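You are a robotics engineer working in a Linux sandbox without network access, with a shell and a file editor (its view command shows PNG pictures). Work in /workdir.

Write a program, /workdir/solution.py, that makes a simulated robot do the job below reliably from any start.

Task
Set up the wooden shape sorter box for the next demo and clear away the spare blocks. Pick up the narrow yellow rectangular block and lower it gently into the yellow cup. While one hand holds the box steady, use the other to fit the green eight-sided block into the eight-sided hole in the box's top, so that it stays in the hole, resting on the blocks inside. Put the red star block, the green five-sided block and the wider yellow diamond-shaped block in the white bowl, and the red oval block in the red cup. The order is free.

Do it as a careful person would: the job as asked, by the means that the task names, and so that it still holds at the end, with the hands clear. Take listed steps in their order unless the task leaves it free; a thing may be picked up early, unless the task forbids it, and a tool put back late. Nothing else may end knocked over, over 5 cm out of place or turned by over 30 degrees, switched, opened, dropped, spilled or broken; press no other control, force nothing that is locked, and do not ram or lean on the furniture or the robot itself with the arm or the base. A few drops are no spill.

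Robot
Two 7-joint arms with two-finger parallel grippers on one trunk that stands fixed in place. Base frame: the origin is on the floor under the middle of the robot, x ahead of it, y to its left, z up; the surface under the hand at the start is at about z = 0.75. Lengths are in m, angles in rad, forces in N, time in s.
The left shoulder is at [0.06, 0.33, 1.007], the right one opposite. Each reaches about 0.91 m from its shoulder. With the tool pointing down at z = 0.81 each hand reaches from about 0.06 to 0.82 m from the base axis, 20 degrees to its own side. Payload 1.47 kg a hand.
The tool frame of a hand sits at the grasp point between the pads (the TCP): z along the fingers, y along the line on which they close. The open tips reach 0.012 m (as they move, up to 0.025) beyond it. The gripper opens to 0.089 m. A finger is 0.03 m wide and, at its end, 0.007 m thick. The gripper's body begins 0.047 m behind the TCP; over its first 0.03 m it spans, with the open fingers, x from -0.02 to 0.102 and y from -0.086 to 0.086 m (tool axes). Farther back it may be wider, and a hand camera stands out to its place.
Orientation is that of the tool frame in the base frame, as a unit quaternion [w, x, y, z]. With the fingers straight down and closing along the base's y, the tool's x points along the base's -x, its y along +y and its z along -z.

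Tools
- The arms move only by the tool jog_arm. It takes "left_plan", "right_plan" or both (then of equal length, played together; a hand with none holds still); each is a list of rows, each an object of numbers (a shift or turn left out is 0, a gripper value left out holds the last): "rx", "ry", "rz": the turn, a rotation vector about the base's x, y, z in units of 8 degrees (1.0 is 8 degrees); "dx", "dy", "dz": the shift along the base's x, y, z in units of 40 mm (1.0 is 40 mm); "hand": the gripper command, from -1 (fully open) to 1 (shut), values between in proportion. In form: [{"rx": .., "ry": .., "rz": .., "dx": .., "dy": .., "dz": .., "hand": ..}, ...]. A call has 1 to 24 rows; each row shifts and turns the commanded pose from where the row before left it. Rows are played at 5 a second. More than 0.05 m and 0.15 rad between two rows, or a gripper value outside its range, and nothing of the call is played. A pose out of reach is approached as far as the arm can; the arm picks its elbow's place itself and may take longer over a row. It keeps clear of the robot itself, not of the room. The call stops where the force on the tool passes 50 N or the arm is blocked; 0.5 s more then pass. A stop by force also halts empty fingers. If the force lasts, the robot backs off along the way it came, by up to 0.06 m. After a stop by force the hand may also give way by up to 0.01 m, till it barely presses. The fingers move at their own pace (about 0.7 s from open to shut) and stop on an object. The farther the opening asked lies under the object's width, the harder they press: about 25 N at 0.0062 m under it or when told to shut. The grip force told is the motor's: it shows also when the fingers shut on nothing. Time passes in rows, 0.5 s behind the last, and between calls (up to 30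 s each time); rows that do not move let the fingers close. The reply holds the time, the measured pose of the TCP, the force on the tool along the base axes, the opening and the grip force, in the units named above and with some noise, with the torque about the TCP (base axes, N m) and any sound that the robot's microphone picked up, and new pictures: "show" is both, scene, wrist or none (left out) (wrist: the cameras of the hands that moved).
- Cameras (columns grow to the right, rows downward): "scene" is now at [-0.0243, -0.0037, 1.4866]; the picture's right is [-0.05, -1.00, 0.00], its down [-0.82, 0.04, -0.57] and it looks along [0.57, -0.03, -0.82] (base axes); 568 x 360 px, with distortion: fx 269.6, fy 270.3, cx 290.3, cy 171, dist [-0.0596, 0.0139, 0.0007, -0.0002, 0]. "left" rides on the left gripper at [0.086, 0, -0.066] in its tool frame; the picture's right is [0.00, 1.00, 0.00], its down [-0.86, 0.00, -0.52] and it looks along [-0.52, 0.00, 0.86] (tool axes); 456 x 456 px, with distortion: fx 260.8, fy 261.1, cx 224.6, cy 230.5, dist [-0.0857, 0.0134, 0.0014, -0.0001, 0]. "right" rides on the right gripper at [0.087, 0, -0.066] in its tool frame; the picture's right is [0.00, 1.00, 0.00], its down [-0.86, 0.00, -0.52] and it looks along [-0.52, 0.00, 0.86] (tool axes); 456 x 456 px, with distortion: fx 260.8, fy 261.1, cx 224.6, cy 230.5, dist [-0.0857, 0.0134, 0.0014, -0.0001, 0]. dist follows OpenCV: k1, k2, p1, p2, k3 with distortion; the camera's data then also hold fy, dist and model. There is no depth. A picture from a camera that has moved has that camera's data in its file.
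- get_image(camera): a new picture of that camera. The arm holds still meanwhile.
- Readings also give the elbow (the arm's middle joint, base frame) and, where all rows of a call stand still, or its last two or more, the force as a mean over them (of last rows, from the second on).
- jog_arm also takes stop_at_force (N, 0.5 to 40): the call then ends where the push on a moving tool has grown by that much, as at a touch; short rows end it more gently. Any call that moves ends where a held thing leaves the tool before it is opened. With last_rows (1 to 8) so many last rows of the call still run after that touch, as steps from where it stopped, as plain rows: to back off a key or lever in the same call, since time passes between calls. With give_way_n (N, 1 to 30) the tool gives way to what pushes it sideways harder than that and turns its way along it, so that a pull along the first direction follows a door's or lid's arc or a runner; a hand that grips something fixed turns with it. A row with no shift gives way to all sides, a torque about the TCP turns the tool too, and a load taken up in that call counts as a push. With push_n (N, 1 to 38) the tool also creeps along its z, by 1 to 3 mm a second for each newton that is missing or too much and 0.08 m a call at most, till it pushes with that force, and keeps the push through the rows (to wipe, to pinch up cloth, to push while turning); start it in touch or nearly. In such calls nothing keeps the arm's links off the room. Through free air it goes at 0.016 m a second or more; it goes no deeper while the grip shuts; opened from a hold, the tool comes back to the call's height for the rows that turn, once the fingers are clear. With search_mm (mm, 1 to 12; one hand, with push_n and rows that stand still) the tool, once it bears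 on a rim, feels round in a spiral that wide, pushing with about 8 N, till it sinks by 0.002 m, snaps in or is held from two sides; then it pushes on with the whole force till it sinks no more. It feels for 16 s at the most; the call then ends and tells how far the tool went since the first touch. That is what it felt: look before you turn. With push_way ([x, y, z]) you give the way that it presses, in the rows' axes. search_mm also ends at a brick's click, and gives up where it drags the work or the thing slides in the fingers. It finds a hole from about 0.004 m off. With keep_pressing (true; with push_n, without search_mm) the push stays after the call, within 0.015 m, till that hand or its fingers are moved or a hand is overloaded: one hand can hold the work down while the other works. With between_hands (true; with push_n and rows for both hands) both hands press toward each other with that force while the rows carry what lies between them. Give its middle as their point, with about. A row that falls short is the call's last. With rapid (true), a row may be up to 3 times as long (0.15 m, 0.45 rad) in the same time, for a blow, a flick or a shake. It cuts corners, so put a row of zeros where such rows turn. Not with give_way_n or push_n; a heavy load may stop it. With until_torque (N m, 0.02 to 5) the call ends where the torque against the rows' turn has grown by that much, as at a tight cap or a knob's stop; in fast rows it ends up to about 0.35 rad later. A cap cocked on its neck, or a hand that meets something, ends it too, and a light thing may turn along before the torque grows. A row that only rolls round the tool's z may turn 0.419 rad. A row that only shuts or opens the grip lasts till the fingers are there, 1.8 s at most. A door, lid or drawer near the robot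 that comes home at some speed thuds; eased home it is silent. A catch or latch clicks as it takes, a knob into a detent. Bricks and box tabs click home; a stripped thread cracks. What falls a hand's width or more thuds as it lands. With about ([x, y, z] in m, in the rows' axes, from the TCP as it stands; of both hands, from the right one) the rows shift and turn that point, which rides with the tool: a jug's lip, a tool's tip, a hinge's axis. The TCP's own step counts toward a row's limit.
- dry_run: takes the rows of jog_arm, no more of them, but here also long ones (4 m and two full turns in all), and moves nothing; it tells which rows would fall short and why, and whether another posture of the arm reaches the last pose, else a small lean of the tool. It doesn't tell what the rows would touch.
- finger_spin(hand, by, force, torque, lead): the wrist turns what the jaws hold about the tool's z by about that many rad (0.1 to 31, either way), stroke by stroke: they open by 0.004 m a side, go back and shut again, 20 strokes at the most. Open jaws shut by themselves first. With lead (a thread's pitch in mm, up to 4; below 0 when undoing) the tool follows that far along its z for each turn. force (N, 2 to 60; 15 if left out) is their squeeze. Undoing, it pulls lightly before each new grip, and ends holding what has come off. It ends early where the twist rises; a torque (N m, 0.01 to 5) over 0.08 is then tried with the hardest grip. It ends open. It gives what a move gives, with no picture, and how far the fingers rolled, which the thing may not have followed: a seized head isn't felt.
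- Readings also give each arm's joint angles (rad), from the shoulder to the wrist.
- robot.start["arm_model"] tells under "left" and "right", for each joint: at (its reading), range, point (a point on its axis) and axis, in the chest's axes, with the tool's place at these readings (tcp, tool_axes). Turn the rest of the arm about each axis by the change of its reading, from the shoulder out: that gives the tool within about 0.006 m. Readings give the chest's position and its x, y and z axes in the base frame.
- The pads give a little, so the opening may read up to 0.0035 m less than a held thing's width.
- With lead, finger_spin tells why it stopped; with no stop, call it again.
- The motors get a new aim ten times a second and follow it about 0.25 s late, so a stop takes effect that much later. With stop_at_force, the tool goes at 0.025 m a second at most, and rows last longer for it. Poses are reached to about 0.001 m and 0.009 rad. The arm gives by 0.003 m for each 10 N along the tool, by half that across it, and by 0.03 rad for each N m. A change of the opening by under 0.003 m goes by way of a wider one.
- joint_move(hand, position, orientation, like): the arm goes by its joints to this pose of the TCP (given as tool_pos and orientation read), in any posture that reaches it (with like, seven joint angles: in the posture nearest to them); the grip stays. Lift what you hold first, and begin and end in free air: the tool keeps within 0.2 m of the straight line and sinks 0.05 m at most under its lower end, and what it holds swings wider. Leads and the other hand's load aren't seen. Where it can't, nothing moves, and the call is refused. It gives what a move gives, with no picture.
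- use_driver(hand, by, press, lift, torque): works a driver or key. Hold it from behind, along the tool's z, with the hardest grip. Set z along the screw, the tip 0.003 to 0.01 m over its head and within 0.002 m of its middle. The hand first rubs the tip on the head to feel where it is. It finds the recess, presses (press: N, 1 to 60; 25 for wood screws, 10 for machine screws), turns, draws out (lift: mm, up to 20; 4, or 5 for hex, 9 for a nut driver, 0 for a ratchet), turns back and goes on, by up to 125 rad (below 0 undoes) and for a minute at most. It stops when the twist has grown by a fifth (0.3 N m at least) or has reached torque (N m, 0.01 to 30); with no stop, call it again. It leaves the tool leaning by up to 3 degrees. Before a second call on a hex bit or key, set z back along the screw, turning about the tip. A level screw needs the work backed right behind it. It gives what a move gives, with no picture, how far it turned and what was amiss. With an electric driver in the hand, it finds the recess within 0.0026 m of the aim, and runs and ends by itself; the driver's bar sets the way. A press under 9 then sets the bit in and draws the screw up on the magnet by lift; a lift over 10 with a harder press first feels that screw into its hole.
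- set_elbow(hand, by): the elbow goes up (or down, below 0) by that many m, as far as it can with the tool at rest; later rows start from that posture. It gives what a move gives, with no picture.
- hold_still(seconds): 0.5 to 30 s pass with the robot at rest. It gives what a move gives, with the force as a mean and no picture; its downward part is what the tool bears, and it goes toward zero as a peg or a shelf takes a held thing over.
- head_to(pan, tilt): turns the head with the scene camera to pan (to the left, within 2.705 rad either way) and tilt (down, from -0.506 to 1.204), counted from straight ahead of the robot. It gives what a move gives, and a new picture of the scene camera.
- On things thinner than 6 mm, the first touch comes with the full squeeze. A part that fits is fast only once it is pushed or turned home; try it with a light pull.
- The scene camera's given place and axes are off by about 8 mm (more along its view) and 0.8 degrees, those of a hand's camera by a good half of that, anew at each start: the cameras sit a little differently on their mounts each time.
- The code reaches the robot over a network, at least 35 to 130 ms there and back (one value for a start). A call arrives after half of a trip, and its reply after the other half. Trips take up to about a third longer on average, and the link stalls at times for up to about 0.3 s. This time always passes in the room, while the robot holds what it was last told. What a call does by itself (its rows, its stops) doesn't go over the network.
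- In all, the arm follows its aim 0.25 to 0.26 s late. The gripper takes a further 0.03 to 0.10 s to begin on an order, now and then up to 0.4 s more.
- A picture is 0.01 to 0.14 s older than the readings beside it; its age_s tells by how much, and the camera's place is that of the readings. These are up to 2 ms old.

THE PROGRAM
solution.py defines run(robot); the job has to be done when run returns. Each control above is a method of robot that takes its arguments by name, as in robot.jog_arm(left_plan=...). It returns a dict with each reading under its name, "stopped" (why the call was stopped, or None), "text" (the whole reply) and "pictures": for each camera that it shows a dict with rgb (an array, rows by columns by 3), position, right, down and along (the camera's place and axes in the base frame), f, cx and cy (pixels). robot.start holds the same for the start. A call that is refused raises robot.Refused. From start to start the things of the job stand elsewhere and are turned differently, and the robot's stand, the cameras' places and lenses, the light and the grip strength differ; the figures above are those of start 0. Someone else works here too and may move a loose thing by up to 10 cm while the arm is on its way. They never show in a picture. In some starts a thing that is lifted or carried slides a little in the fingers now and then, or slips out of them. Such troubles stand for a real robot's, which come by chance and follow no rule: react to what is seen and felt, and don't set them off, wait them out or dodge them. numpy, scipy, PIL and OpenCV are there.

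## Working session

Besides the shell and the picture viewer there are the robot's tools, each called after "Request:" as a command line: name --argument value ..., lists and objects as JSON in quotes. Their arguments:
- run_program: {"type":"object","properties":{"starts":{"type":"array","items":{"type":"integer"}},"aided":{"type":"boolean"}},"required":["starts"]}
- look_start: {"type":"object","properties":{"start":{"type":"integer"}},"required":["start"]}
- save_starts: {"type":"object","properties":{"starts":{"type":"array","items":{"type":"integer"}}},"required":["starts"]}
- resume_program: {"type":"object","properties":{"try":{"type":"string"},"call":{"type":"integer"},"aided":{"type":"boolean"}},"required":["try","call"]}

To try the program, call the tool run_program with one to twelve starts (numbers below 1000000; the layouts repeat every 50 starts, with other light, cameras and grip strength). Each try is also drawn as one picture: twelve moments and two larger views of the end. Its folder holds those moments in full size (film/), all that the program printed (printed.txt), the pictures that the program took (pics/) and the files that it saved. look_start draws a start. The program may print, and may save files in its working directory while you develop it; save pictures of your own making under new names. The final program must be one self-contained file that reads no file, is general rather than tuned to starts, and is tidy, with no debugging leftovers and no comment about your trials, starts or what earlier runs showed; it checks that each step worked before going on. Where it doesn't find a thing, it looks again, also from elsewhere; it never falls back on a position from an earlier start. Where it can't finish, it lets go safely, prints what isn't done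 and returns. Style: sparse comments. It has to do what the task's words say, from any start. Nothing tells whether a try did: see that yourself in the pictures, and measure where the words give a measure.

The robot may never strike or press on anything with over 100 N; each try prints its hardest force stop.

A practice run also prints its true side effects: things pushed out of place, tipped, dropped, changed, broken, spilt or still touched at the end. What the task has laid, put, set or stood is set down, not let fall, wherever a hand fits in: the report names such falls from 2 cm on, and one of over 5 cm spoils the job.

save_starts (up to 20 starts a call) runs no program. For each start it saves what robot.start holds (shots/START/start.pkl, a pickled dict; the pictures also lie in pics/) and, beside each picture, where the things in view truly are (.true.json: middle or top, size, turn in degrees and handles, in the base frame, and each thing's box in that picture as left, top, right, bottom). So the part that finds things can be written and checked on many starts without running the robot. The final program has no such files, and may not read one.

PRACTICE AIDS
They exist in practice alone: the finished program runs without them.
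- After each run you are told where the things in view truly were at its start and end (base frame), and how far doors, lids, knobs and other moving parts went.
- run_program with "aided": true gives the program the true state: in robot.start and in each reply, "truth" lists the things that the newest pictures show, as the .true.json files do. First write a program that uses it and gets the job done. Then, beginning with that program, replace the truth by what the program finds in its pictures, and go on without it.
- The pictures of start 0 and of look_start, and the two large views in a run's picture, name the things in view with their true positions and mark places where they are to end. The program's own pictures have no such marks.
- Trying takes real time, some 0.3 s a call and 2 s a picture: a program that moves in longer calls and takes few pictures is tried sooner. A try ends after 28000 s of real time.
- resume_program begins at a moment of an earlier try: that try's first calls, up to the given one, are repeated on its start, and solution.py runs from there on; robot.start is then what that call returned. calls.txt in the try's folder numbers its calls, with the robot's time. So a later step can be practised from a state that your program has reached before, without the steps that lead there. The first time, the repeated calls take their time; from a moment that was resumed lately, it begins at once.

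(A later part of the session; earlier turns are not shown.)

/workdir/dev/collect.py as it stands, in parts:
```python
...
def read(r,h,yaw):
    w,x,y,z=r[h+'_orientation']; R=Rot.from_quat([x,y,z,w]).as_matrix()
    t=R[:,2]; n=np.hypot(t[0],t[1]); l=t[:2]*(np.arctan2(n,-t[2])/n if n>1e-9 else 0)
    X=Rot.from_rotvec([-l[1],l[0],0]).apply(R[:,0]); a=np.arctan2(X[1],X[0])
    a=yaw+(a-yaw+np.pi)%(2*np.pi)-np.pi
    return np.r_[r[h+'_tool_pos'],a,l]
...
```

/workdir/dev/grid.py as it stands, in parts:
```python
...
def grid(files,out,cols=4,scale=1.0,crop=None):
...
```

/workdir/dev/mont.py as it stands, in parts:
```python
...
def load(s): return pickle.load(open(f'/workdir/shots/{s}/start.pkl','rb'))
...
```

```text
truly, parts that move: sliding lid slides from 0 (shut) to 120 (open) mm: -0 at the start, -0 to -0 on the way, -0 at the end; controller turret turns from 0 (shut) to -50 (open) degrees: 0 at the start, 0 to 0 on the way, 0 at the end
5, 1.861, 2.068, -0.75, 1.403, -0.808]
left to [ 0.3   0.52  1.1  -1.26  0.    0.  ] err [ 2.  -5.4  2.4 -0.4  2.5 -6.8] None [-2.217, 1.171, 2.417, 2.091, -0.726, 1.986, -1.011]
right to [ 0.65 -0.01  0.98 -0.98  0.04  0.02] err [ 3.6  2.5 -1.5 -0.4 -2.4 -0.4] None [0.361, 0.789, 0.29, 0.881, -0.206, 1.454, 1.562]
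right to [ 0.64 -0.01  1.    0.11  0.03  0.02] err [-2.2  0.1  0.6  0.2  1.9  2.7] None [0.286, 0.745, 0.433, 0.927, -0.293, 1.478, 0.52]
right to [ 0.64 -0.01  1.01  2.26  0.04  0.02] err [ 0.7 -0.3  0.9  2.1  3.9 -2.3] None [0.166, 0.836, 0.747, 0.862, -0.541, 1.555, -1.55]
right to [ 0.4  -0.17  0.88 -1.37  0.    0.  ] err [ 0.6 -0.1 -0.4 -1.3  2.5  3.1] None [-0.283, -0.225, 0.721, 2.496, 0.204, 0.822, 1.662]
right to [ 0.63 -0.46  0.86  1.13  0.    0.  ] err [-0.1 -1.9  1.5  1.4  2.9  6.6] None [-0.433, 0.496, 0.248, 1.686, -0.133, 0.976, -1.269]
right to [ 0.69 -0.28  0.89  1.49  0.    0.  ] err [ 1.8  3.1 -1.2 -4.  -2.8  0.1] None [-0.164, 0.663, 0.342, 1.374, -0.227, 1.147, -1.285]
right to [ 0.43 -0.05  0.88  0.02  0.    0.  ] err [-1.3  0.9  0.5  2.2  0.  -4. ] None [0.18, 0.11, 0.471, 2.204, -0.07, 0.843, 0.674]
right to [ 0.6  -0.21  0.92 -1.72  0.    0.  ] err [ 1.3 -0.4 -0.1  1.1 -1.1  4.3] None [-0.017, 0.323, 0.26, 1.777, -0.087, 1.054, 1.997]
right to [ 0.68 -0.2   0.91 -1.16  0.    0.  ] err [-2.8 -1.3  1.8 -2.   2.8  0.6] None [-0.035, 0.604, 0.321, 1.408, -0.195, 1.157, 1.477]
right to [ 0.49 -0.38  0.9   0.29  0.    0.  ] err [-3.1  0.4 -5.3  5.5 -4.3  1.4] None [-0.372, -0.058, 0.253, 2.311, 0.021, 0.89, -0.429]
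right to [ 0.52 -0.33  0.98  1.4   0.    0.  ] err [ 4.  -3.5  1.9 -0.5  0.2  2.8] None [-0.237, -0.028, 0.227, 2.03, 0.009, 1.141, -1.414]
right to [ 0.52 -0.33  0.98  1.4   0.    0.  ] err [ 0.3  0.2  0.3 -1.5  0.   0. ] None [-0.237, -0.028, 0.227, 2.03, 0.009, 1.14, -1.414]
right to [ 0.52 -0.33  0.98  1.4   0.    0.  ] err [0. 0. 0. 0. 0. 0.] None [-0.237, -0.028, 0.227, 2.03, 0.009, 1.14, -1.414]
right to [ 0.52 -0.33  0.98  1.4   0.    0.  ] err [0. 0. 0. 0. 0. 0.] None [-0.237, -0.028, 0.227, 2.03, 0.009, 1.14, -1.414]
right to [ 0.52 -0.33  0.98  1.4   0.    0.  ] err [0. 0. 0. 0. 0. 0.] None [-0.237, -0.028, 0.227, 2.03, 0.009, 1.14, -1.414]
right to [ 0.52 -0.33  0.98  1.4   0.    0.  ] err [0. 0. 0. 0. 0. 0.] None [-0.237, -0.028, 0.227, 2.03, 0.009, 1.14, -1.414]
right to [ 0.3  -0.52  1.1   1.26  0.    0.  ] err [-0.1 -0.4  0.6 -5.2  4.9  3.5] None [-0.517, -0.579, -0.11, 2.178, -0.054, 1.538, -1.859]

start 25: the program ran to its end; ended at 121 s after 71 calls; force stops 0; side effects: none; picture: runs/004_start25/film.png
truly, at the start (base frame, m): rectangle block middle [0.401, 0.044, 0.913], turned -142.0 degrees; cup yellow top [0.714, 0.076, 0.754], turned -130.0 degrees; shape sorter box middle [0.451, 0.053, 0.821], turned -126.0 degrees; octagon block middle [0.611, 0.108, 0.77], turned -15.0 degrees; octagon hole top [0.442, 0.094, 0.886], turned -126.0 degrees; star block middle [0.642, -0.063, 0.77], turned -142.0 degrees; bowl top [0.548, -0.41, 0.757], turned 1.0 degrees; pentagon block middle [0.798, -0.343, 0.77], turned 32.0 degrees; diamond block middle [0.479, -0.11, 0.77], turned -13.0 degrees; oval block middle [0.523, -0.282, 0.77], turned 98.0 degrees; cup red top [0.687, -0.301, 0.754], turned -141.0 degrees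; clover block middle [0.434, 0.098, 0.839], turned -36.0 degrees; sliding lid middle [0.487, 0.102, 0.829], slid to -0.0 (shut 0.0, open 0.12); hexagon block middle [0.434, 0.098, 0.805], turned -126.0 degrees; bowl middle [0.548, -0.41, 0.778], turned 1.0 degrees; trapezoid block middle [0.507, 0.058, 0.779], turned 54.0 degrees
truly, at the end (base frame, m): rectangle block middle [0.401, 0.044, 0.913], turned -142.0 degrees; cup yellow top [0.714, 0.076, 0.754], turned -130.0 degrees; shape sorter box middle [0.451, 0.053, 0.821], turned -126.0 degrees; octagon block middle [0.611, 0.108, 0.77], turned -15.0 degrees; octagon hole top [0.442, 0.094, 0.886], turned -126.0 degrees; star block middle [0.642, -0.063, 0.77], turned -142.0 degrees; bowl top [0.548, -0.41, 0.757], turned 1.0 degrees; pentagon block middle [0.798, -0.343, 0.77], turned 32.0 degrees; diamond block middle [0.479, -0.11, 0.77], turned -13.0 degrees; oval block middle [0.523, -0.282, 0.77], turned 98.0 degrees; round peg middle [0.535, -0.633, 0.784], turned -90.0 degrees; bowl middle [0.548, -0.41, 0.778], turned 1.0 degrees; square peg middle [0.535, -0.683, 0.784], turned -90.0 degrees; sorting tray middle [0.5, -0.693, 0.762], turned -90.0 degrees; hexagonal peg middle [0.535, -0.733, 0.784], turned -90.0 degrees
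truly, parts that move: sliding lid slides from 0 (shut) to 120 (open) mm: -0 at the start, -0 to -0 on the way, -0 at the end; controller turret turns from 0 (shut) to -50 (open) degrees: 0 at the start, 0 to 0 on the way, 0 at the end
0.522, 2.124, 0.066, 1.119, -1.459]
left to [ 0.3   0.52  1.1  -1.26  0.    0.  ] err [-3.2 -0.1  1.1 -3.2  1.6 -1.2] None [-0.752, -0.583, 0.052, 2.182, 0.031, 1.543, -1.969]
right to [ 0.45  0.06  1.01 -0.41  0.    0.  ] err [ 0.7  1.6 -0.9 -1.3  2.4  1.5] None [0.234, 0.291, 0.644, 1.628, -0.182, 1.278, 1.323]
right to [0.47 0.05 1.   1.17 0.   0.  ] err [ 0.7 -0.9  1.6  3.1 -0.5  4.4] None [0.044, 0.38, 0.859, 1.58, -0.291, 1.314, -0.23]
right to [0.45 0.05 1.01 1.9  0.   0.  ] err [-2.   0.3 -0.4 -3.7  3.3 -2.3] None [-0.052, 0.36, 0.977, 1.641, -0.312, 1.306, -0.918]
right to [ 0.62 -0.07  0.87 -1.15  0.    0.  ] err [4.  2.5 2.1 2.3 2.8 0.6] None [0.175, 0.634, 0.354, 1.468, -0.236, 1.08, 1.719]
right to [ 0.79 -0.34  0.88  1.42  0.12 -0.  ] err [-0.3 -1.6 -0.6  2.6  7.3 -4.6] None [-0.297, 1.026, 0.607, 0.894, -0.555, 1.223, -1.232]
right to [ 0.48 -0.1   0.91 -1.12  0.    0.  ] err [ 0.9 -0.2  0.5 -1.   5.1 -3.2] None [-0.117, 0.119, 0.632, 2.108, -0.094, 0.935, 1.684]
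right to [ 0.51 -0.29  0.86  0.39  0.    0.  ] err [ 0.7  0.6 -0.3 -0.7 -4.3  1.2] None [-0.223, 0.108, 0.325, 2.236, -0.044, 0.808, -0.262]
right to [0.71 0.07 0.91 1.8  0.24 0.15] err [0.2 1.  3.3 2.2 3.1 5.9] None [0.318, 1.009, 0.524, 0.843, -0.492, 1.094, -1.084]
right to [ 0.7  -0.31  0.92  0.9   0.    0.  ] err [-0.9 -1.8 -6.2  1.6 -7.1  1. ] None [-0.227, 0.688, 0.386, 1.25, -0.253, 1.258, -0.744]
right to [ 0.55 -0.41  0.93  0.89  0.    0.  ] err [-0.3  0.4  0.4 -4.8 -1.8 -0.9] None [-0.534, 0.126, 0.393, 2.023, -0.058, 1.004, -0.995]
right to [ 0.52 -0.33  0.98  1.4   0.    0.  ] err [-0.4  1.1  0.9  2.3  2.6 -3.1] None [-0.442, -0.049, 0.438, 2.051, 0.019, 1.131, -1.415]
right to [ 0.52 -0.33  0.98  1.4   0.   -0.  ] err [ 0.2 -0.1  0.4  0.   2.8 -0.2] None [-0.443, -0.049, 0.438, 2.051, 0.019, 1.129, -1.417]
right to [ 0.52 -0.33  0.98  1.4   0.01 -0.  ] err [0. 0. 0. 0. 0. 0.] None [-0.443, -0.049, 0.438, 2.051, 0.019, 1.129, -1.417]
right to [ 0.52 -0.33  0.98  1.4   0.01 -0.  ] err [ 0.   0.  -1.3  0.   0.   0. ] None [-0.442, -0.049, 0.438, 2.054, 0.019, 1.127, -1.415]
right to [ 0.52 -0.33  0.98  1.4   0.01 -0.  ] err [0.  0.  0.1 0.  0.  0. ] None [-0.442, -0.049, 0.438, 2.054, 0.019, 1.127, -1.415]
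right to [ 0.52 -0.33  0.98  1.4   0.01 -0.  ] err [0. 0. 0. 0. 0. 0.] None [-0.442, -0.049, 0.438, 2.054, 0.019, 1.127, -1.415]
right to [ 0.3  -0.52  1.1   1.26  0.    0.  ] err [-2.   0.2 -1.3 -1.3 -2.6 10.4] None [-0.695, -0.574, 0.012, 2.182, 0.012, 1.541, -1.943]

start 32: the program ran to its end; ended at 121 s after 71 calls; force stops 0; side effects: none; picture: runs/004_start32/film.png
truly, at the start (base frame, m): rectangle block middle [0.664, 0.151, 0.913], turned -123.0 degrees; cup yellow top [0.428, 0.115, 0.754], turned -28.0 degrees; shape sorter box middle [0.708, 0.176, 0.821], turned -107.0 degrees; octagon block middle [0.484, 0.219, 0.77], turned 102.0 degrees; octagon hole top [0.686, 0.211, 0.886], turned -107.0 degrees; star block middle [0.463, -0.031, 0.77], turned 72.0 degrees; bowl top [0.333, -0.251, 0.757], turned -171.0 degrees; pentagon block middle [0.37, 0.005, 0.77], turned -179.0 degrees; diamond block middle [0.318, -0.126, 0.77], turned 160.0 degrees; oval block middle [0.616, -0.106, 0.77], turned -91.0 degrees; cup red top [0.528, -0.21, 0.754], turned -114.0 degrees; nesting cup middle [0.428, 0.115, 0.78], turned -28.0 degrees; clover block middle [0.677, 0.212, 0.839], turned -17.0 degrees; hexagon block middle [0.677, 0.212, 0.805], turned -107.0 degrees; parallelogram block middle [0.659, 0.16, 0.779], turned -103.0 degrees; sliding lid middle [0.726, 0.234, 0.829], slid to -0.0 (shut 0.0, open 0.12)
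truly, at the end (base frame, m): rectangle block middle [0.664, 0.151, 0.913], turned -123.0 degrees; shape sorter box middle [0.708, 0.176, 0.821], turned -107.0 degrees; octagon block middle [0.484, 0.219, 0.77], turned 102.0 degrees; octagon hole top [0.686, 0.211, 0.886], turned -107.0 degrees; star block middle [0.463, -0.031, 0.77], turned 72.0 degrees; bowl top [0.333, -0.251, 0.757], turned -171.0 degrees; pentagon block middle [0.37, 0.005, 0.77], turned -179.0 degrees; diamond block middle [0.318, -0.126, 0.77], turned 160.0 degrees; oval block middle [0.616, -0.106, 0.77], turned -91.0 degrees; square peg middle [0.4, -0.54, 0.784], turned -90.0 degrees; round peg middle [0.4, -0.49, 0.784], turned -90.0 degrees; hexagonal peg middle [0.4, -0.59, 0.784], turned -90.0 degrees; sorting tray middle [0.365, -0.55, 0.762], turned -90.0 degrees; bowl middle [0.333, -0.251, 0.778], turned -171.0 degrees; brass peg middle [0.612, -0.575, 0.796], turned -90.0 degrees; peg board middle [0.585, -0.55, 0.765], turned -90.0 degrees
truly, parts that move: sliding lid slides from 0 (shut) to 120 (open) mm: -0 at the start, -0 to -0 on the way, -0 at the end
-0.148, -0.709, 2.122, -0.106, 1.136, -1.328]
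left to [ 0.3   0.52  1.1  -1.26  0.    0.  ] err [ 2.5 -4.7  1.3  4.  -1.6  1.2] None [0.433, -0.833, -0.648, 2.145, -0.469, 1.702, -1.356]
right to [ 0.72  0.16  1.   -0.92  0.52  0.38] err [-2.9 -3.   1.5 -6.7  4.1  1.8] None [0.478, 0.894, 0.309, 0.916, -0.328, 0.721, 1.702]
right to [0.72 0.2  1.   0.29 0.6  0.47] err [ 2.3 -0.4 -0.2  1.5  2.   1.1] None [0.471, 1.021, 0.454, 0.799, -0.536, 0.634, 0.586]
right to [0.73 0.17 1.01 1.65 0.58 0.43] err [-0.6  0.4 -1.3 -1.3 -1.4  1.7] None [0.354, 0.986, 0.634, 0.869, -0.709, 0.709, -0.717]
right to [ 0.47 -0.04  0.87  2.44  0.    0.  ] err [-1.3 -0.6  0.4  2.4  0.7  1.9] None [-0.346, 0.424, 1.047, 2.028, -0.457, 0.942, -1.503]
right to [ 0.36  0.    0.89 -0.1   0.    0.  ] err [ 3.1 -0.9 -0.5  1.1 -4.3 -5.8] None [-0.873, -0.3, 1.653, 2.229, 0.374, 0.93, 0.651]
right to [ 0.34 -0.13  0.86  2.33  0.    0.  ] err [-1.   1.4  2.2 -2.  -6.1 -3.9] None [0.108, -0.325, 0.52, 2.646, 0.223, 0.798, -1.88]
right to [ 0.63 -0.09  0.87  0.68  0.    0.  ] err [-0.4  0.5 -3.4 -3.9  2.5 -1.2] None [0.08, 0.637, 0.433, 1.503, -0.293, 1.063, -0.094]
right to [0.42 0.12 0.91 0.12 0.   0.  ] err [-2.3 -2.5 -0.9  4.  -1.7 -4.1] None [0.513, 0.447, 0.468, 1.669, -0.223, 1.084, 0.922]
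right to [ 0.54 -0.21  0.9  -0.51  0.    0.  ] err [2.7 4.8 0.9 1.5 0.5 1.9] None [0.094, 0.161, 0.161, 2.032, -0.03, 0.949, 0.777]
right to [ 0.32 -0.27  0.92  1.72  0.    0.  ] err [-2.4 -3.   1.3 -2.9 -4.3  1.1] None [0.314, -0.726, -0.103, 2.772, -0.073, 1.1, -1.447]
right to [ 0.52 -0.33  0.98  1.4   0.    0.  ] err [ 0.9 -0.8 -3.2 -0.5  0.   0. ] None [0.234, -0.035, -0.232, 2.051, -0.01, 1.124, -1.393]
right to [ 0.52 -0.33  0.98  1.4   0.    0.  ] err [ 0.   1.2  0.8  0.   2.8 -0.2] None [0.236, -0.037, -0.23, 2.053, -0.01, 1.122, -1.391]
right to [ 0.52 -0.33  0.98  1.4   0.   -0.  ] err [0. 0. 0. 0. 0. 0.] None [0.236, -0.037, -0.23, 2.053, -0.01, 1.122, -1.391]
right to [ 0.52 -0.33  0.98  1.4   0.   -0.  ] err [0. 0. 0. 0. 0. 0.] None [0.236, -0.037, -0.23, 2.053, -0.01, 1.122, -1.391]
right to [ 0.52 -0.33  0.98  1.4   0.   -0.  ] err [0. 0. 0. 0. 0. 0.] None [0.236, -0.037, -0.23, 2.053, -0.01, 1.122, -1.391]
right to [ 0.52 -0.33  0.98  1.4   0.   -0.  ] err [ 0.  -0.1  0.   0.   0.   0. ] None [0.236, -0.037, -0.23, 2.053, -0.01, 1.122, -1.391]
right to [ 0.3  -0.52  1.1   1.26  0.    0.  ] err [-0.9  1.1  1.2 -4.   0.   0. ] None [-0.016, -0.661, -0.431, 2.169, -0.26, 1.587, -1.621]
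```

```bash
cd /workdir; python3 - <<'E'
import glob,re,numpy as np
A=[]
for f in sorted(glob.glob('runs/004_*/printed.txt')):
    for h in ['left','right']:
        E=[np.array(re.search(r'err \[(.*?)\]',l).group(1).split(),float) for l in open(f) if l.startswith(h)]
        E=np.array(E)
        for a,b in zip(E[:-1],E[1:]):
            if np.abs(a[:3]).max()>0.45 and np.abs(b[:3]).max()>0.45: A.append((a,b))
        c=np.cumsum(E,0); print(h,np.round(c.std(0),1),np.round(E.std(0),1))
A=np.array(A); print([round(np.corrcoef(A[:,0,i],A[:,1,i])[0,1],2) for i in range(6)])
E
cat > dev/data.py <<'E'
import glob,pickle
def logs(pat='004_*'):
    return {int(f.split('start')[1].split('/')[0]):pickle.load(open(f,'rb')) for f in sorted(glob.glob(f'/workdir/runs/{pat}/log.pkl'))}
E
python3 - <<'E'
import sys; sys.path.insert(0,'/workdir/dev')
from data import logs; from grid import grid
L=logs()
ims=[e['pic']['rgb'][...,::-1] for s in L for e in L[s] if e['tag'] in('shape sorter box',)][::2]
grid(ims,'/workdir/dev/g.png',6,0.66)
E
```

```text
left [0.5 0.5 0.6 2.1 3.  3.9] [0.5 0.7 1.  2.3 3.  2.6]
right [0.6 1.  0.6 2.1 2.6 2.7] [0.9 0.7 0.4 2.5 2.1 1.8]
left [1.1 1.3 1.  2.6 5.7 6.7] [0.9 1.4 1.1 3.8 2.5 3.6]
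right [0.9 1.4 1.  1.6 9.9 3.3] [0.9 1.3 1.4 2.3 2.4 3.5]
left [1.4 1.9 1.1 2.  3.8 4.6] [2.2 2.6 1.  2.6 3.8 1.6]
right [ 2.   1.6  2.1  2.2 11.9  3.1] [2.2 1.4 2.4 3.5 2.2 2.9]
left [1.3 2.  0.9 2.4 4.7 2.7] [1.9 1.9 1.  3.5 2.4 3.4]
right [1.4 1.8 1.1 2.4 3.  6.4] [1.9 1.5 1.5 2.6 2.2 2.4]
left [1.4 1.1 0.8 1.8 1.8 3.2] [1.7 1.3 1.2 2.7 1.6 2.4]
right [1.8 1.  1.6 1.9 6.5 3.2] [1.3 1.2 1.8 2.3 3.4 3.2]
left [0.9 0.7 0.7 2.3 6.9 5.1] [0.8 0.9 1.  2.4 2.9 3.2]
right [1.5 0.7 0.6 2.5 2.3 4.2] [0.6 0.7 0.8 2.6 2.3 2.7]
left [1.4 3.  1.2 3.4 2.  4.9] [1.2 2.5 1.7 4.  1.9 2.3]
right [1.  1.3 1.7 2.4 4.3 4.2] [1.5 2.  1.7 2.6 3.1 2.7]
left [1.6 1.3 0.8 2.2 5.  2.7] [1.4 2.  1.  2.7 2.9 2.9]
right [1.3 1.5 0.8 1.8 2.7 3.3] [1.1 1.8 0.9 2.4 2.6 2.1]
left [1.4 1.  2.1 1.7 2.7 4.1] [1.2 1.2 1.6 2.3 2.6 3.1]
right [1.  1.9 0.9 2.2 4.  4.8] [1.4 1.7 1.3 3.  3.4 2.6]
left [1.8 1.9 2.4 2.1 5.  4.4] [2.9 2.7 2.8 2.7 3.4 1.7]
right [1.6 1.5 0.9 2.3 2.6 6.7] [2.1 1.6 1.1 2.9 2.6 2.3]
[np.float64(-0.52), np.float64(-0.45), np.float64(-0.39), np.float64(-0.48), np.float64(-0.1), np.float64(-0.15)]
```

View /workdir/dev/g.png

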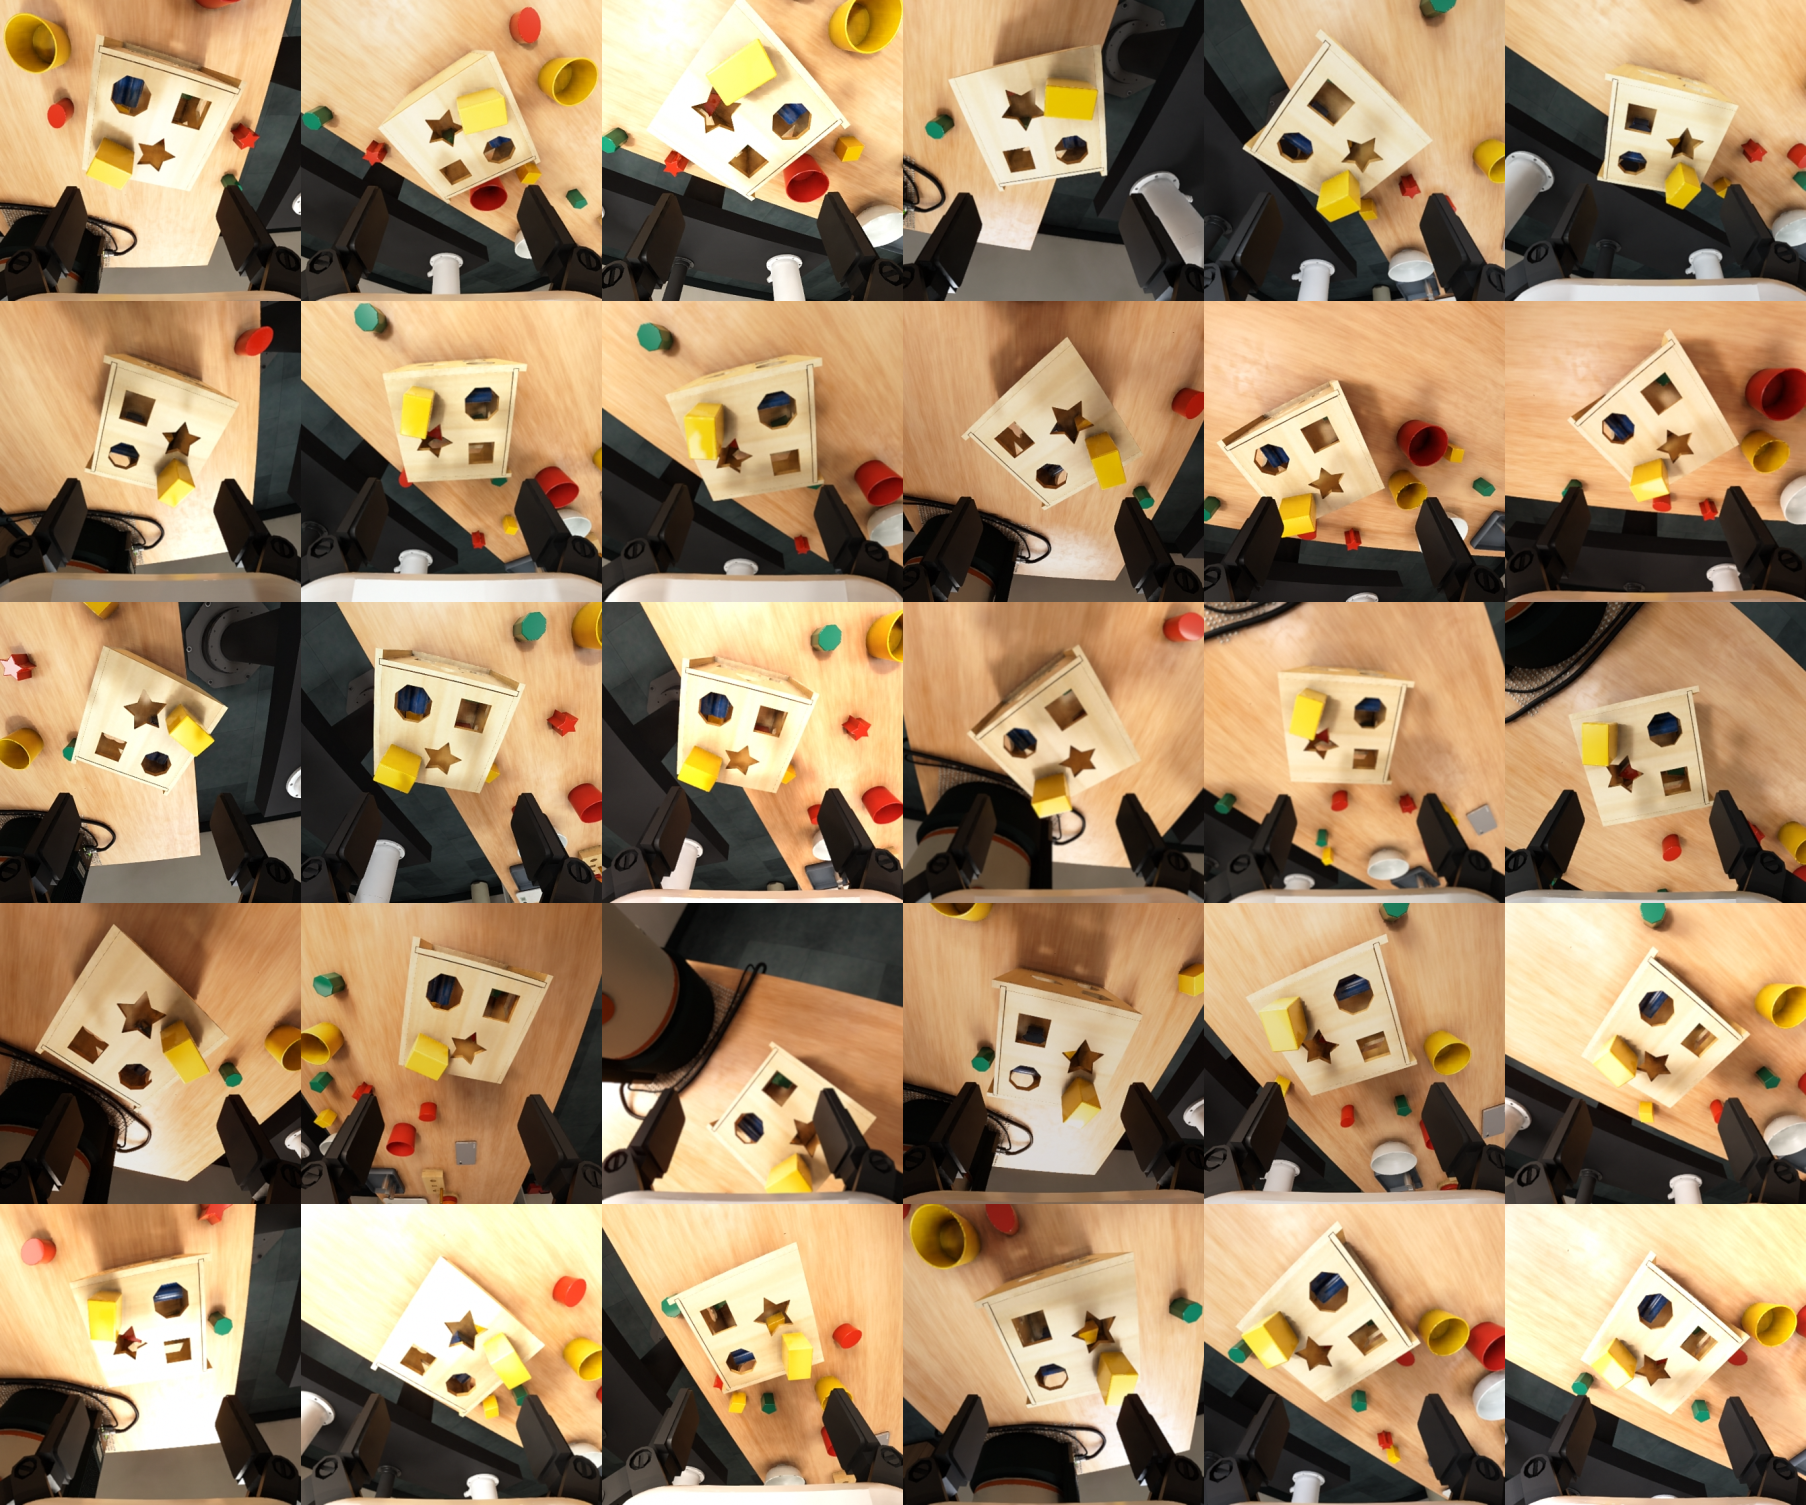

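```bash
cd /workdir; cat > src/a_head.py <<'E'
"""Shape sorter job: clear the spare blocks into the cups and the bowl, and seat the octagon in its hole."""
import cv2
import numpy as np
from scipy.ndimage import map_coordinates
from scipy.optimize import least_squares
from scipy.spatial.transform import Rotation

TABLE = 0.75
UP = np.array([0.0, 0.0, 1.0])
SHOULDER = {"left": np.array([0.06, 0.33, 1.007]), "right": np.array([0.06, -0.33, 1.007])}


def turn(vector):
    return Rotation.from_rotvec(vector).as_matrix()


def about_z(angle):
    return turn(np.multiply.outer(angle, UP))


def wrap(angle, period=2 * np.pi):
    return (angle + period / 2) % period - period / 2


def heading(angle):
    return np.stack([np.cos(angle), np.sin(angle)], -1)


def norm(vectors):
    return np.linalg.norm(vectors, axis=-1)


def at_height(points, z):
    points = np.asarray(points, float)
    return np.concatenate([points[..., :2], np.full(points.shape[:-1] + (1,), z)], -1)


def ring(count, radii, phase=0.0):
    return heading(phase + np.arange(count) * 2 * np.pi / count) * np.resize(radii, count)[:, None]
E
cat > dev/cam0.py <<'E'
exec(open('/workdir/src/a_head.py').read())
class View:
    def __init__(s,p,m=np.zeros(6)):
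        s.rgb=p['rgb']; s.p=p
        R=np.array([p['right'],p['down'],p['along']]).T
        s.R=R@turn(m[3:]); s.o=p['position']+R@m[:3]
    def project(s,P):
        q=(P-s.o)@s.R; a=q[...,0]/q[...,2]; b=q[...,1]/q[...,2]; k=s.p['dist']; r=a*a+b*b; g=1+k[0]*r+k[1]*r*r
        return np.stack([s.p['f']*(a*g+2*k[2]*a*b+k[3]*(r+2*a*a))+s.p['cx'],s.p['fy']*(b*g+k[2]*(r+2*b*b)+2*k[3]*a*b)+s.p['cy']],-1)
def rect(v,c,yaw,z,half,res):
    g=np.arange(-half,half+1e-9,res); X,Y=np.meshgrid(g,-g)
    P=at_height(np.stack([X,Y],-1),0)@about_z(yaw).T+[c[0],c[1],z]
    uv=v.project(P).astype('f'); return cv2.remap(v.rgb,uv[...,0],uv[...,1],cv2.INTER_CUBIC)[...,::-1].copy()
E
python3 - <<'E'
import sys; sys.path.insert(0,'/workdir/dev')
from data import logs; from grid import grid; from cam0 import *
L=logs(); ims=[]
for s in (3,25):
  for e in [e for e in L[s] if e['tag']=='shape sorter box'][1:5:3]:
    b=e['all']['shape sorter box']; im=rect(View(e['pic']),b['centre'],np.radians(b['yaw']),0.893,0.09,0.0004)
    for k in range(0,451,25):
        im[k,:,0]=im[k,:,0]//2+ (120 if k==225 else 60); im[:,k,0]=im[:,k,0]//2+(120 if k==225 else 60)
    ims.append(im)
for n in ['octagon block','star block','pentagon block','diamond block','oval block','rectangle block']:
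  for s in (3,25):
    e=[e for e in L[s] if e['tag']==n][0]; b=e['all'][n]
    ims.append(rect(View(e['pic']),b['centre'],np.radians(b['yaw']),b['centre'][2]+0.02,0.045,0.0004))
grid(ims[:4],'/workdir/dev/g.png',4); grid(ims[4:],'/workdir/dev/g2.png',8)
grid(['/workdir/dev/g.png','/workdir/dev/g2.png'],'/workdir/dev/g.png',1)
E
```

```text
(no output)
```

View /workdir/dev/g.png

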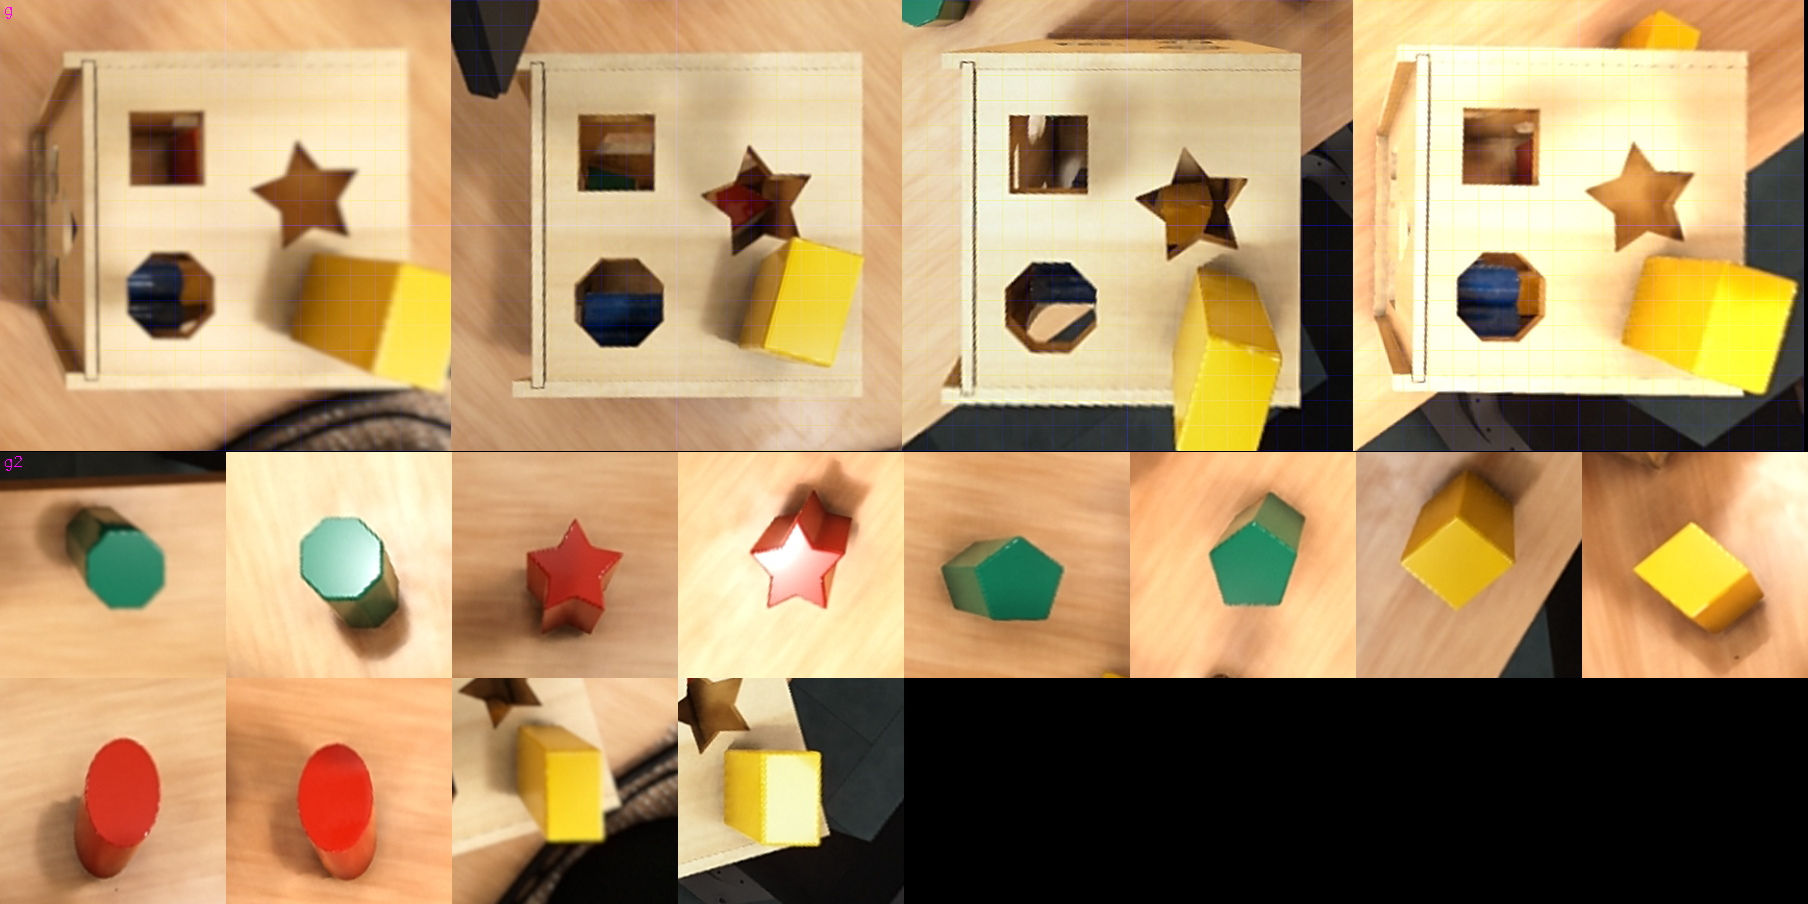

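```bash
cd /workdir; cat > dev/ba.py <<'E'
import sys,pickle; sys.path.insert(0,'/workdir/dev')
from data import logs; from grid import grid; from cam0 import *
G0=np.array([-0.028,-0.0315,0.018, -0.029,0.029,0.0155, 0.028,0.009,0.0235,0.0108,np.radians(27)])
def holes(g):
    return [ring(8,g[2]/np.cos(np.pi/8),np.pi/8)+g[0:2], ring(4,g[5]*2**.5,np.pi/4)+g[3:5], ring(10,g[8:10],g[10])+g[6:8]]
def pts(polys,ns):
    P=[];T=[]
    for p,n in zip(polys,ns):
        f=(np.arange(n)+1)/(n+1)*0.8+0.1
        for a,b in zip(p,np.roll(p,-1,0)):
            P+=list(a+f[:,None]*(b-a)); T+=[(b-a)/norm(b-a)]*n
    return at_height(P,0),at_height(T,0)
def world(g,b):
    P,T=pts(holes(g),[4,8,4]); R=about_z(b[2]); return P@R.T+[b[0],b[1],0.893],T@R.T
def measure(v,img,P,T,k,sign=1):
    uv=v.project(P); t=v.project(P+1e-3*T)-uv; t/=norm(t)[:,None]; n=np.stack([-t[:,1],t[:,0]],-1)*sign
    o=np.arange(-k-1,k+1.01,0.25)
    prof=sum(map_coordinates(img,(uv[:,None]+o[None,:,None]*n[:,None]+j*t[:,None]).transpose(2,0,1)[::-1],order=1,mode='nearest') for j in(-1,0,1))/3
    d=prof[:,6:]-prof[:,:-6]; oo=o[3:-3]
    i=np.clip((d*np.exp(-0.5*(oo/(k*1.2))**2)).argmax(1),1,len(oo)-2); r=np.arange(len(P))
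    a,b,c=d[r,i-1],d[r,i],d[r,i+1]; off=oo[i]+0.25*np.clip(0.5*(a-c)/np.minimum(a-2*b+c,-1e-6),-1,1)
    return uv+off[:,None]*n,n,b
if __name__=='__main__':
    L=logs(); obs=[]
    for s in L:
        for e in L[s]:
            if e['tag']!='shape sorter box': continue
            v=View(e['pic']); b=e['all']['shape sorter box']; b0=np.r_[b['centre'][:2],np.radians(b['yaw'])]
            lum=cv2.GaussianBlur(v.rgb[...,:2].astype('f').mean(2),(0,0),0.6)
            P,T=world(G0,b0); uv=v.project(P); t=v.project(P+1e-3*T)-uv; t/=norm(t)[:,None]; n=np.stack([-t[:,1],t[:,0]],-1)
            sh=np.stack(np.meshgrid(np.arange(-25,26),np.arange(-25,26)),-1).reshape(-1,1,2)
            S=lambda q: map_coordinates(lum,q.transpose(2,0,1)[::-1],order=0,mode='nearest')
            sc=np.clip(S(uv+sh+2*n)-S(uv+sh-2*n),-40,40).mean(1); d=sh[sc.argmax(),0]
            m=np.zeros(6); m[:2]=-d/260*0.18
            for k in (4,3,2):
                q,n,w=measure(View(e['pic'],m),lum,P,T,k); ok=w>20
                f=lambda m: np.r_[((View(e['pic'],m).project(P)-q)*n).sum(1)[ok],m[:3]/0.01,m[3:]/0.02]
                r=least_squares(f,m,loss='cauchy',f_scale=0.5); m=r.x
            ok&=np.abs(((View(e['pic'],m).project(P)-q)*n).sum(1))<1.2
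            obs.append(dict(s=s,cam=e['cam'],pic={k:x for k,x in e['pic'].items() if k!='rgb'}|{'rgb':None},q=q,n=n,ok=ok,b0=b0,hole=e['all']['octagon hole_top']['top']))
    g=G0.copy(); X={s:np.r_[[o for o in obs if o['s']==s][0]['b0'],np.zeros(12)] for s in L}
    def res(g,x,s):
        P,T=world(g,x[:3]); out=[]
        for o in obs:
            if o['s']==s:
                m=x[3:9] if o['cam']=='left' else x[9:]
                out.append(((View(o['pic'],m).project(P)-o['q'])*o['n']).sum(1)[o['ok']]); b0=o['b0']
        return np.r_[np.concatenate(out),(x[:3]-b0)/[.0005,.0005,.005]*0.5,x[3:]/np.tile([.005]*3+[.008]*3,2)*0.5]
    ss=list(L)
    F=lambda z: np.concatenate([res(z[:11],z[11+15*i:26+15*i],s) for i,s in enumerate(ss)])
    r=least_squares(F,np.r_[g,np.concatenate([X[s] for s in ss])],loss='soft_l1',f_scale=0.4,x_scale='jac',max_nfev=15)
    g=r.x[:11]; print(np.round(g*1000,2),np.degrees(g[10])); M={}
    for i,s in enumerate(ss):
        x=r.x[11+15*i:26+15*i]; b0=[o for o in obs if o['s']==s][0]['b0']
        print(s,'rms',res(g,x,s).std().round(2),'box',np.round((x[:3]-b0)*1000,1),'L',np.round(x[3:9]*1000,1),'R',np.round(x[9:]*1000,1))
        M[s,'left']=x[3:9]; M[s,'right']=x[9:]
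    pickle.dump(M,open('/workdir/dev/mounts.pkl','wb'))
E
time python3 dev/ba.py
```

```text
[-27.92 -31.52  17.89 -28.95  29.08  15.41  28.18   9.15  24.25  11.52
 481.03] 27.56099886643514
1 rms 0.58 box [0.2 0.2 7.8] L [-0.7  0.9  1.1 -5.2 -3.8  2.5] R [ 0.3 -0.9  3.5  5.3  1.3 11.4]
11 rms 0.47 box [ 0.7  0.3 -3.9] L [ 0.4 -0.5  8.1  3.   2.9  2.2] R [ -2.1   0.9  -4.5  -4.7 -10.   -8.8]
13 rms 0.58 box [-0.3 -0.5 -1.9] L [ -0.7   4.2  -1.4 -15.8  -3.1  -7.6] R [-1.7  0.6 -6.1 -3.8 -8.5 -9.8]
20 rms 0.65 box [0.4 0.2 1.9] L [ 0.9 -1.5  2.4  8.6  4.6 13.1] R [-0.4  0.7  0.8 -3.5 -2.8 -3.8]
25 rms 0.48 box [ 0.   0.2 -2.4] L [ 1.  -0.5  0.7  2.3  4.7  6. ] R [ -1.2   0.7   0.   -3.3  -5.6 -17. ]
3 rms 0.55 box [-0.4  0.1  3.5] L [-1.3 -2.1 -7.3 10.2 -6.9 -3.9] R [ 2.4 -0.5 -1.9  2.6 11.1  0.8]
32 rms 0.65 box [-0.1  0.3  1.2] L [-0.3 -0.1  3.1  1.1 -1.2  0.7] R [ 0.4  1.  -0.6 -4.6  1.7 -1.4]
4 rms 0.85 box [-1.1 -0.1 -5.8] L [ -0.8   3.4   5.2 -16.6  -3.4  -6.1] R [ 0.1 -3.  -3.3 14.1  0.4 -7.3]
7 rms 0.55 box [ 0.2 -0.4 -2.1] L [ -1.4  -1.3  -3.6   6.2  -6.6 -10.4] R [ -4.1   0.6  -3.3  -2.9 -15.7   1.1]
9 rms 0.71 box [-0.4  0.3  6.7] L [ 0.  -0.9 -1.2  4.8  0.1  3.7] R [ -1.6  -1.8  -4.6   8.8  -7.8 -14.2]
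real	0m33.527s
user	0m35.312s
sys	0m0.561s
```

```bash
cd /workdir; cat > dev/f1.py <<'E'
import sys,pickle; sys.path.insert(0,'/workdir/dev')
from data import logs; from grid import grid; from cam0 import *
L=logs(); M=pickle.load(open('/workdir/dev/mounts.pkl','rb'))
def tool(st,h):
    w,x,y,z=st[h+'_orientation']; return np.array(st[h+'_tool_pos']),Rotation.from_quat([x,y,z,w]).as_matrix()
if __name__=='__main__':
  ims=[]
  for s in L:
    for h in ['left','right']:
        E=[e for e in L[s] if e['cam']==h]
        o=[];A=[]
        for e in E:
            p,R=tool(e['state'],h); v=View(e['pic']); o.append((v.o-p)@R); A.append(R.T@v.R)
        print(s,h,np.round(np.mean(o,0)*1000,1),np.round(np.std(o,0)*1000,2),np.round(np.mean(A,0)[:,2],3),[round(e['pic'][k],1) for k in('f','cx','cy')],np.round(np.mean([e['pic']['age_s'] for e in E]),2))
        e=[e for e in E if e['tag']=='fingers'][0]; p,R=tool(e['state'],h); v=View(e['pic'],M[s,h])
        im=cv2.resize((255*(v.rgb[...,::-1]/255.)**0.6).astype('uint8'),None,fx=2,fy=2,interpolation=cv2.INTER_CUBIC)
        w=e['state'][h+'_opening']/2
        for sg in(-1,1):
            P=np.array([[.015,w+.007,-.02],[.015,w+.007,.012],[.015,w,.012],[-.015,w,.012],[-.015,w,-.02]])*[1,sg,1]
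            cv2.polylines(im,[((v.project(P@R.T+p)*2+.5)*16).astype('i')],False,(0,0,255),1,cv2.LINE_AA,4)
        if s in(1,11,13,3): ims.append(im[500:850])
  grid(ims,'/workdir/dev/g.png',2)
E
python3 dev/f1.py
```

```text
1 left [ 86.4  -0.4 -65.9] [0.42 0.21 0.25] [-0.517  0.     0.856] [260.8, 224.6, 230.5] 0.03
1 right [ 86.7   0.  -66.3] [0.39 0.46 0.17] [-0.518  0.     0.856] [260.8, 224.6, 230.5] 0.03
11 left [ 86.2  -0.2 -66.1] [0.54 0.41 0.21] [-0.516  0.     0.857] [260.8, 224.6, 230.5] 0.03
11 right [ 86.9  -0.2 -66.2] [0.36 0.44 0.29] [-0.517  0.001  0.856] [260.8, 224.6, 230.5] 0.03
13 left [ 87.4   0.3 -65.4] [0.51 0.26 0.38] [-0.517  0.001  0.856] [260.8, 224.6, 230.5] 0.04
13 right [ 86.2   0.2 -66.1] [0.52 0.42 0.65] [-0.517  0.     0.856] [260.8, 224.6, 230.5] 0.04
20 left [ 86.7  -0.7 -65.8] [0.7  0.53 0.4 ] [-0.516  0.     0.856] [260.8, 224.6, 230.5] 0.03
20 right [ 86.9   0.3 -66.2] [0.53 0.69 0.53] [-0.517  0.     0.856] [260.8, 224.6, 230.5] 0.03
25 left [ 85.9  -0.3 -66. ] [0.43 0.41 0.22] [-0.517 -0.     0.856] [260.8, 224.6, 230.5] 0.03
25 right [ 86.8  -0.3 -66.3] [0.5  0.41 0.23] [-0.517 -0.001  0.856] [260.8, 224.6, 230.5] 0.03
3 left [ 87.   -0.2 -65.9] [0.36 0.63 0.3 ] [-0.518  0.001  0.856] [260.8, 224.6, 230.5] 0.04
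3 right [ 86.2   0.5 -66.3] [0.57 0.32 0.3 ] [-0.517 -0.001  0.856] [260.8, 224.6, 230.5] 0.04
32 left [ 86.   -0.1 -65.9] [0.43 0.46 0.24] [-0.517  0.001  0.856] [260.8, 224.6, 230.5] 0.08
32 right [ 86.7  -0.3 -66.2] [0.4  0.43 0.36] [-0.517  0.001  0.856] [260.8, 224.6, 230.5] 0.09
4 left [ 86.3   0.5 -65.7] [0.47 0.6  0.32] [-0.518 -0.001  0.856] [260.8, 224.6, 230.5] 0.11
4 right [ 86.4  -0.8 -66.4] [0.77 0.51 0.32] [-0.516  0.     0.856] [260.8, 224.6, 230.5] 0.11
7 left [ 87.   -0.1 -65.8] [0.3  0.54 0.2 ] [-0.518  0.001  0.856] [260.8, 224.6, 230.5] 0.03
7 right [ 86.1   0.4 -66.2] [0.56 0.53 0.31] [-0.518 -0.     0.855] [260.8, 224.6, 230.5] 0.03
9 left [ 86.   -0.3 -65.5] [0.37 0.66 0.93] [-0.518 -0.002  0.856] [260.8, 224.6, 230.5] 0.12
9 right [ 86.4  -0.2 -66.2] [0.45 0.42 0.37] [-0.517 -0.001  0.856] [260.8, 224.6, 230.5] 0.13
```

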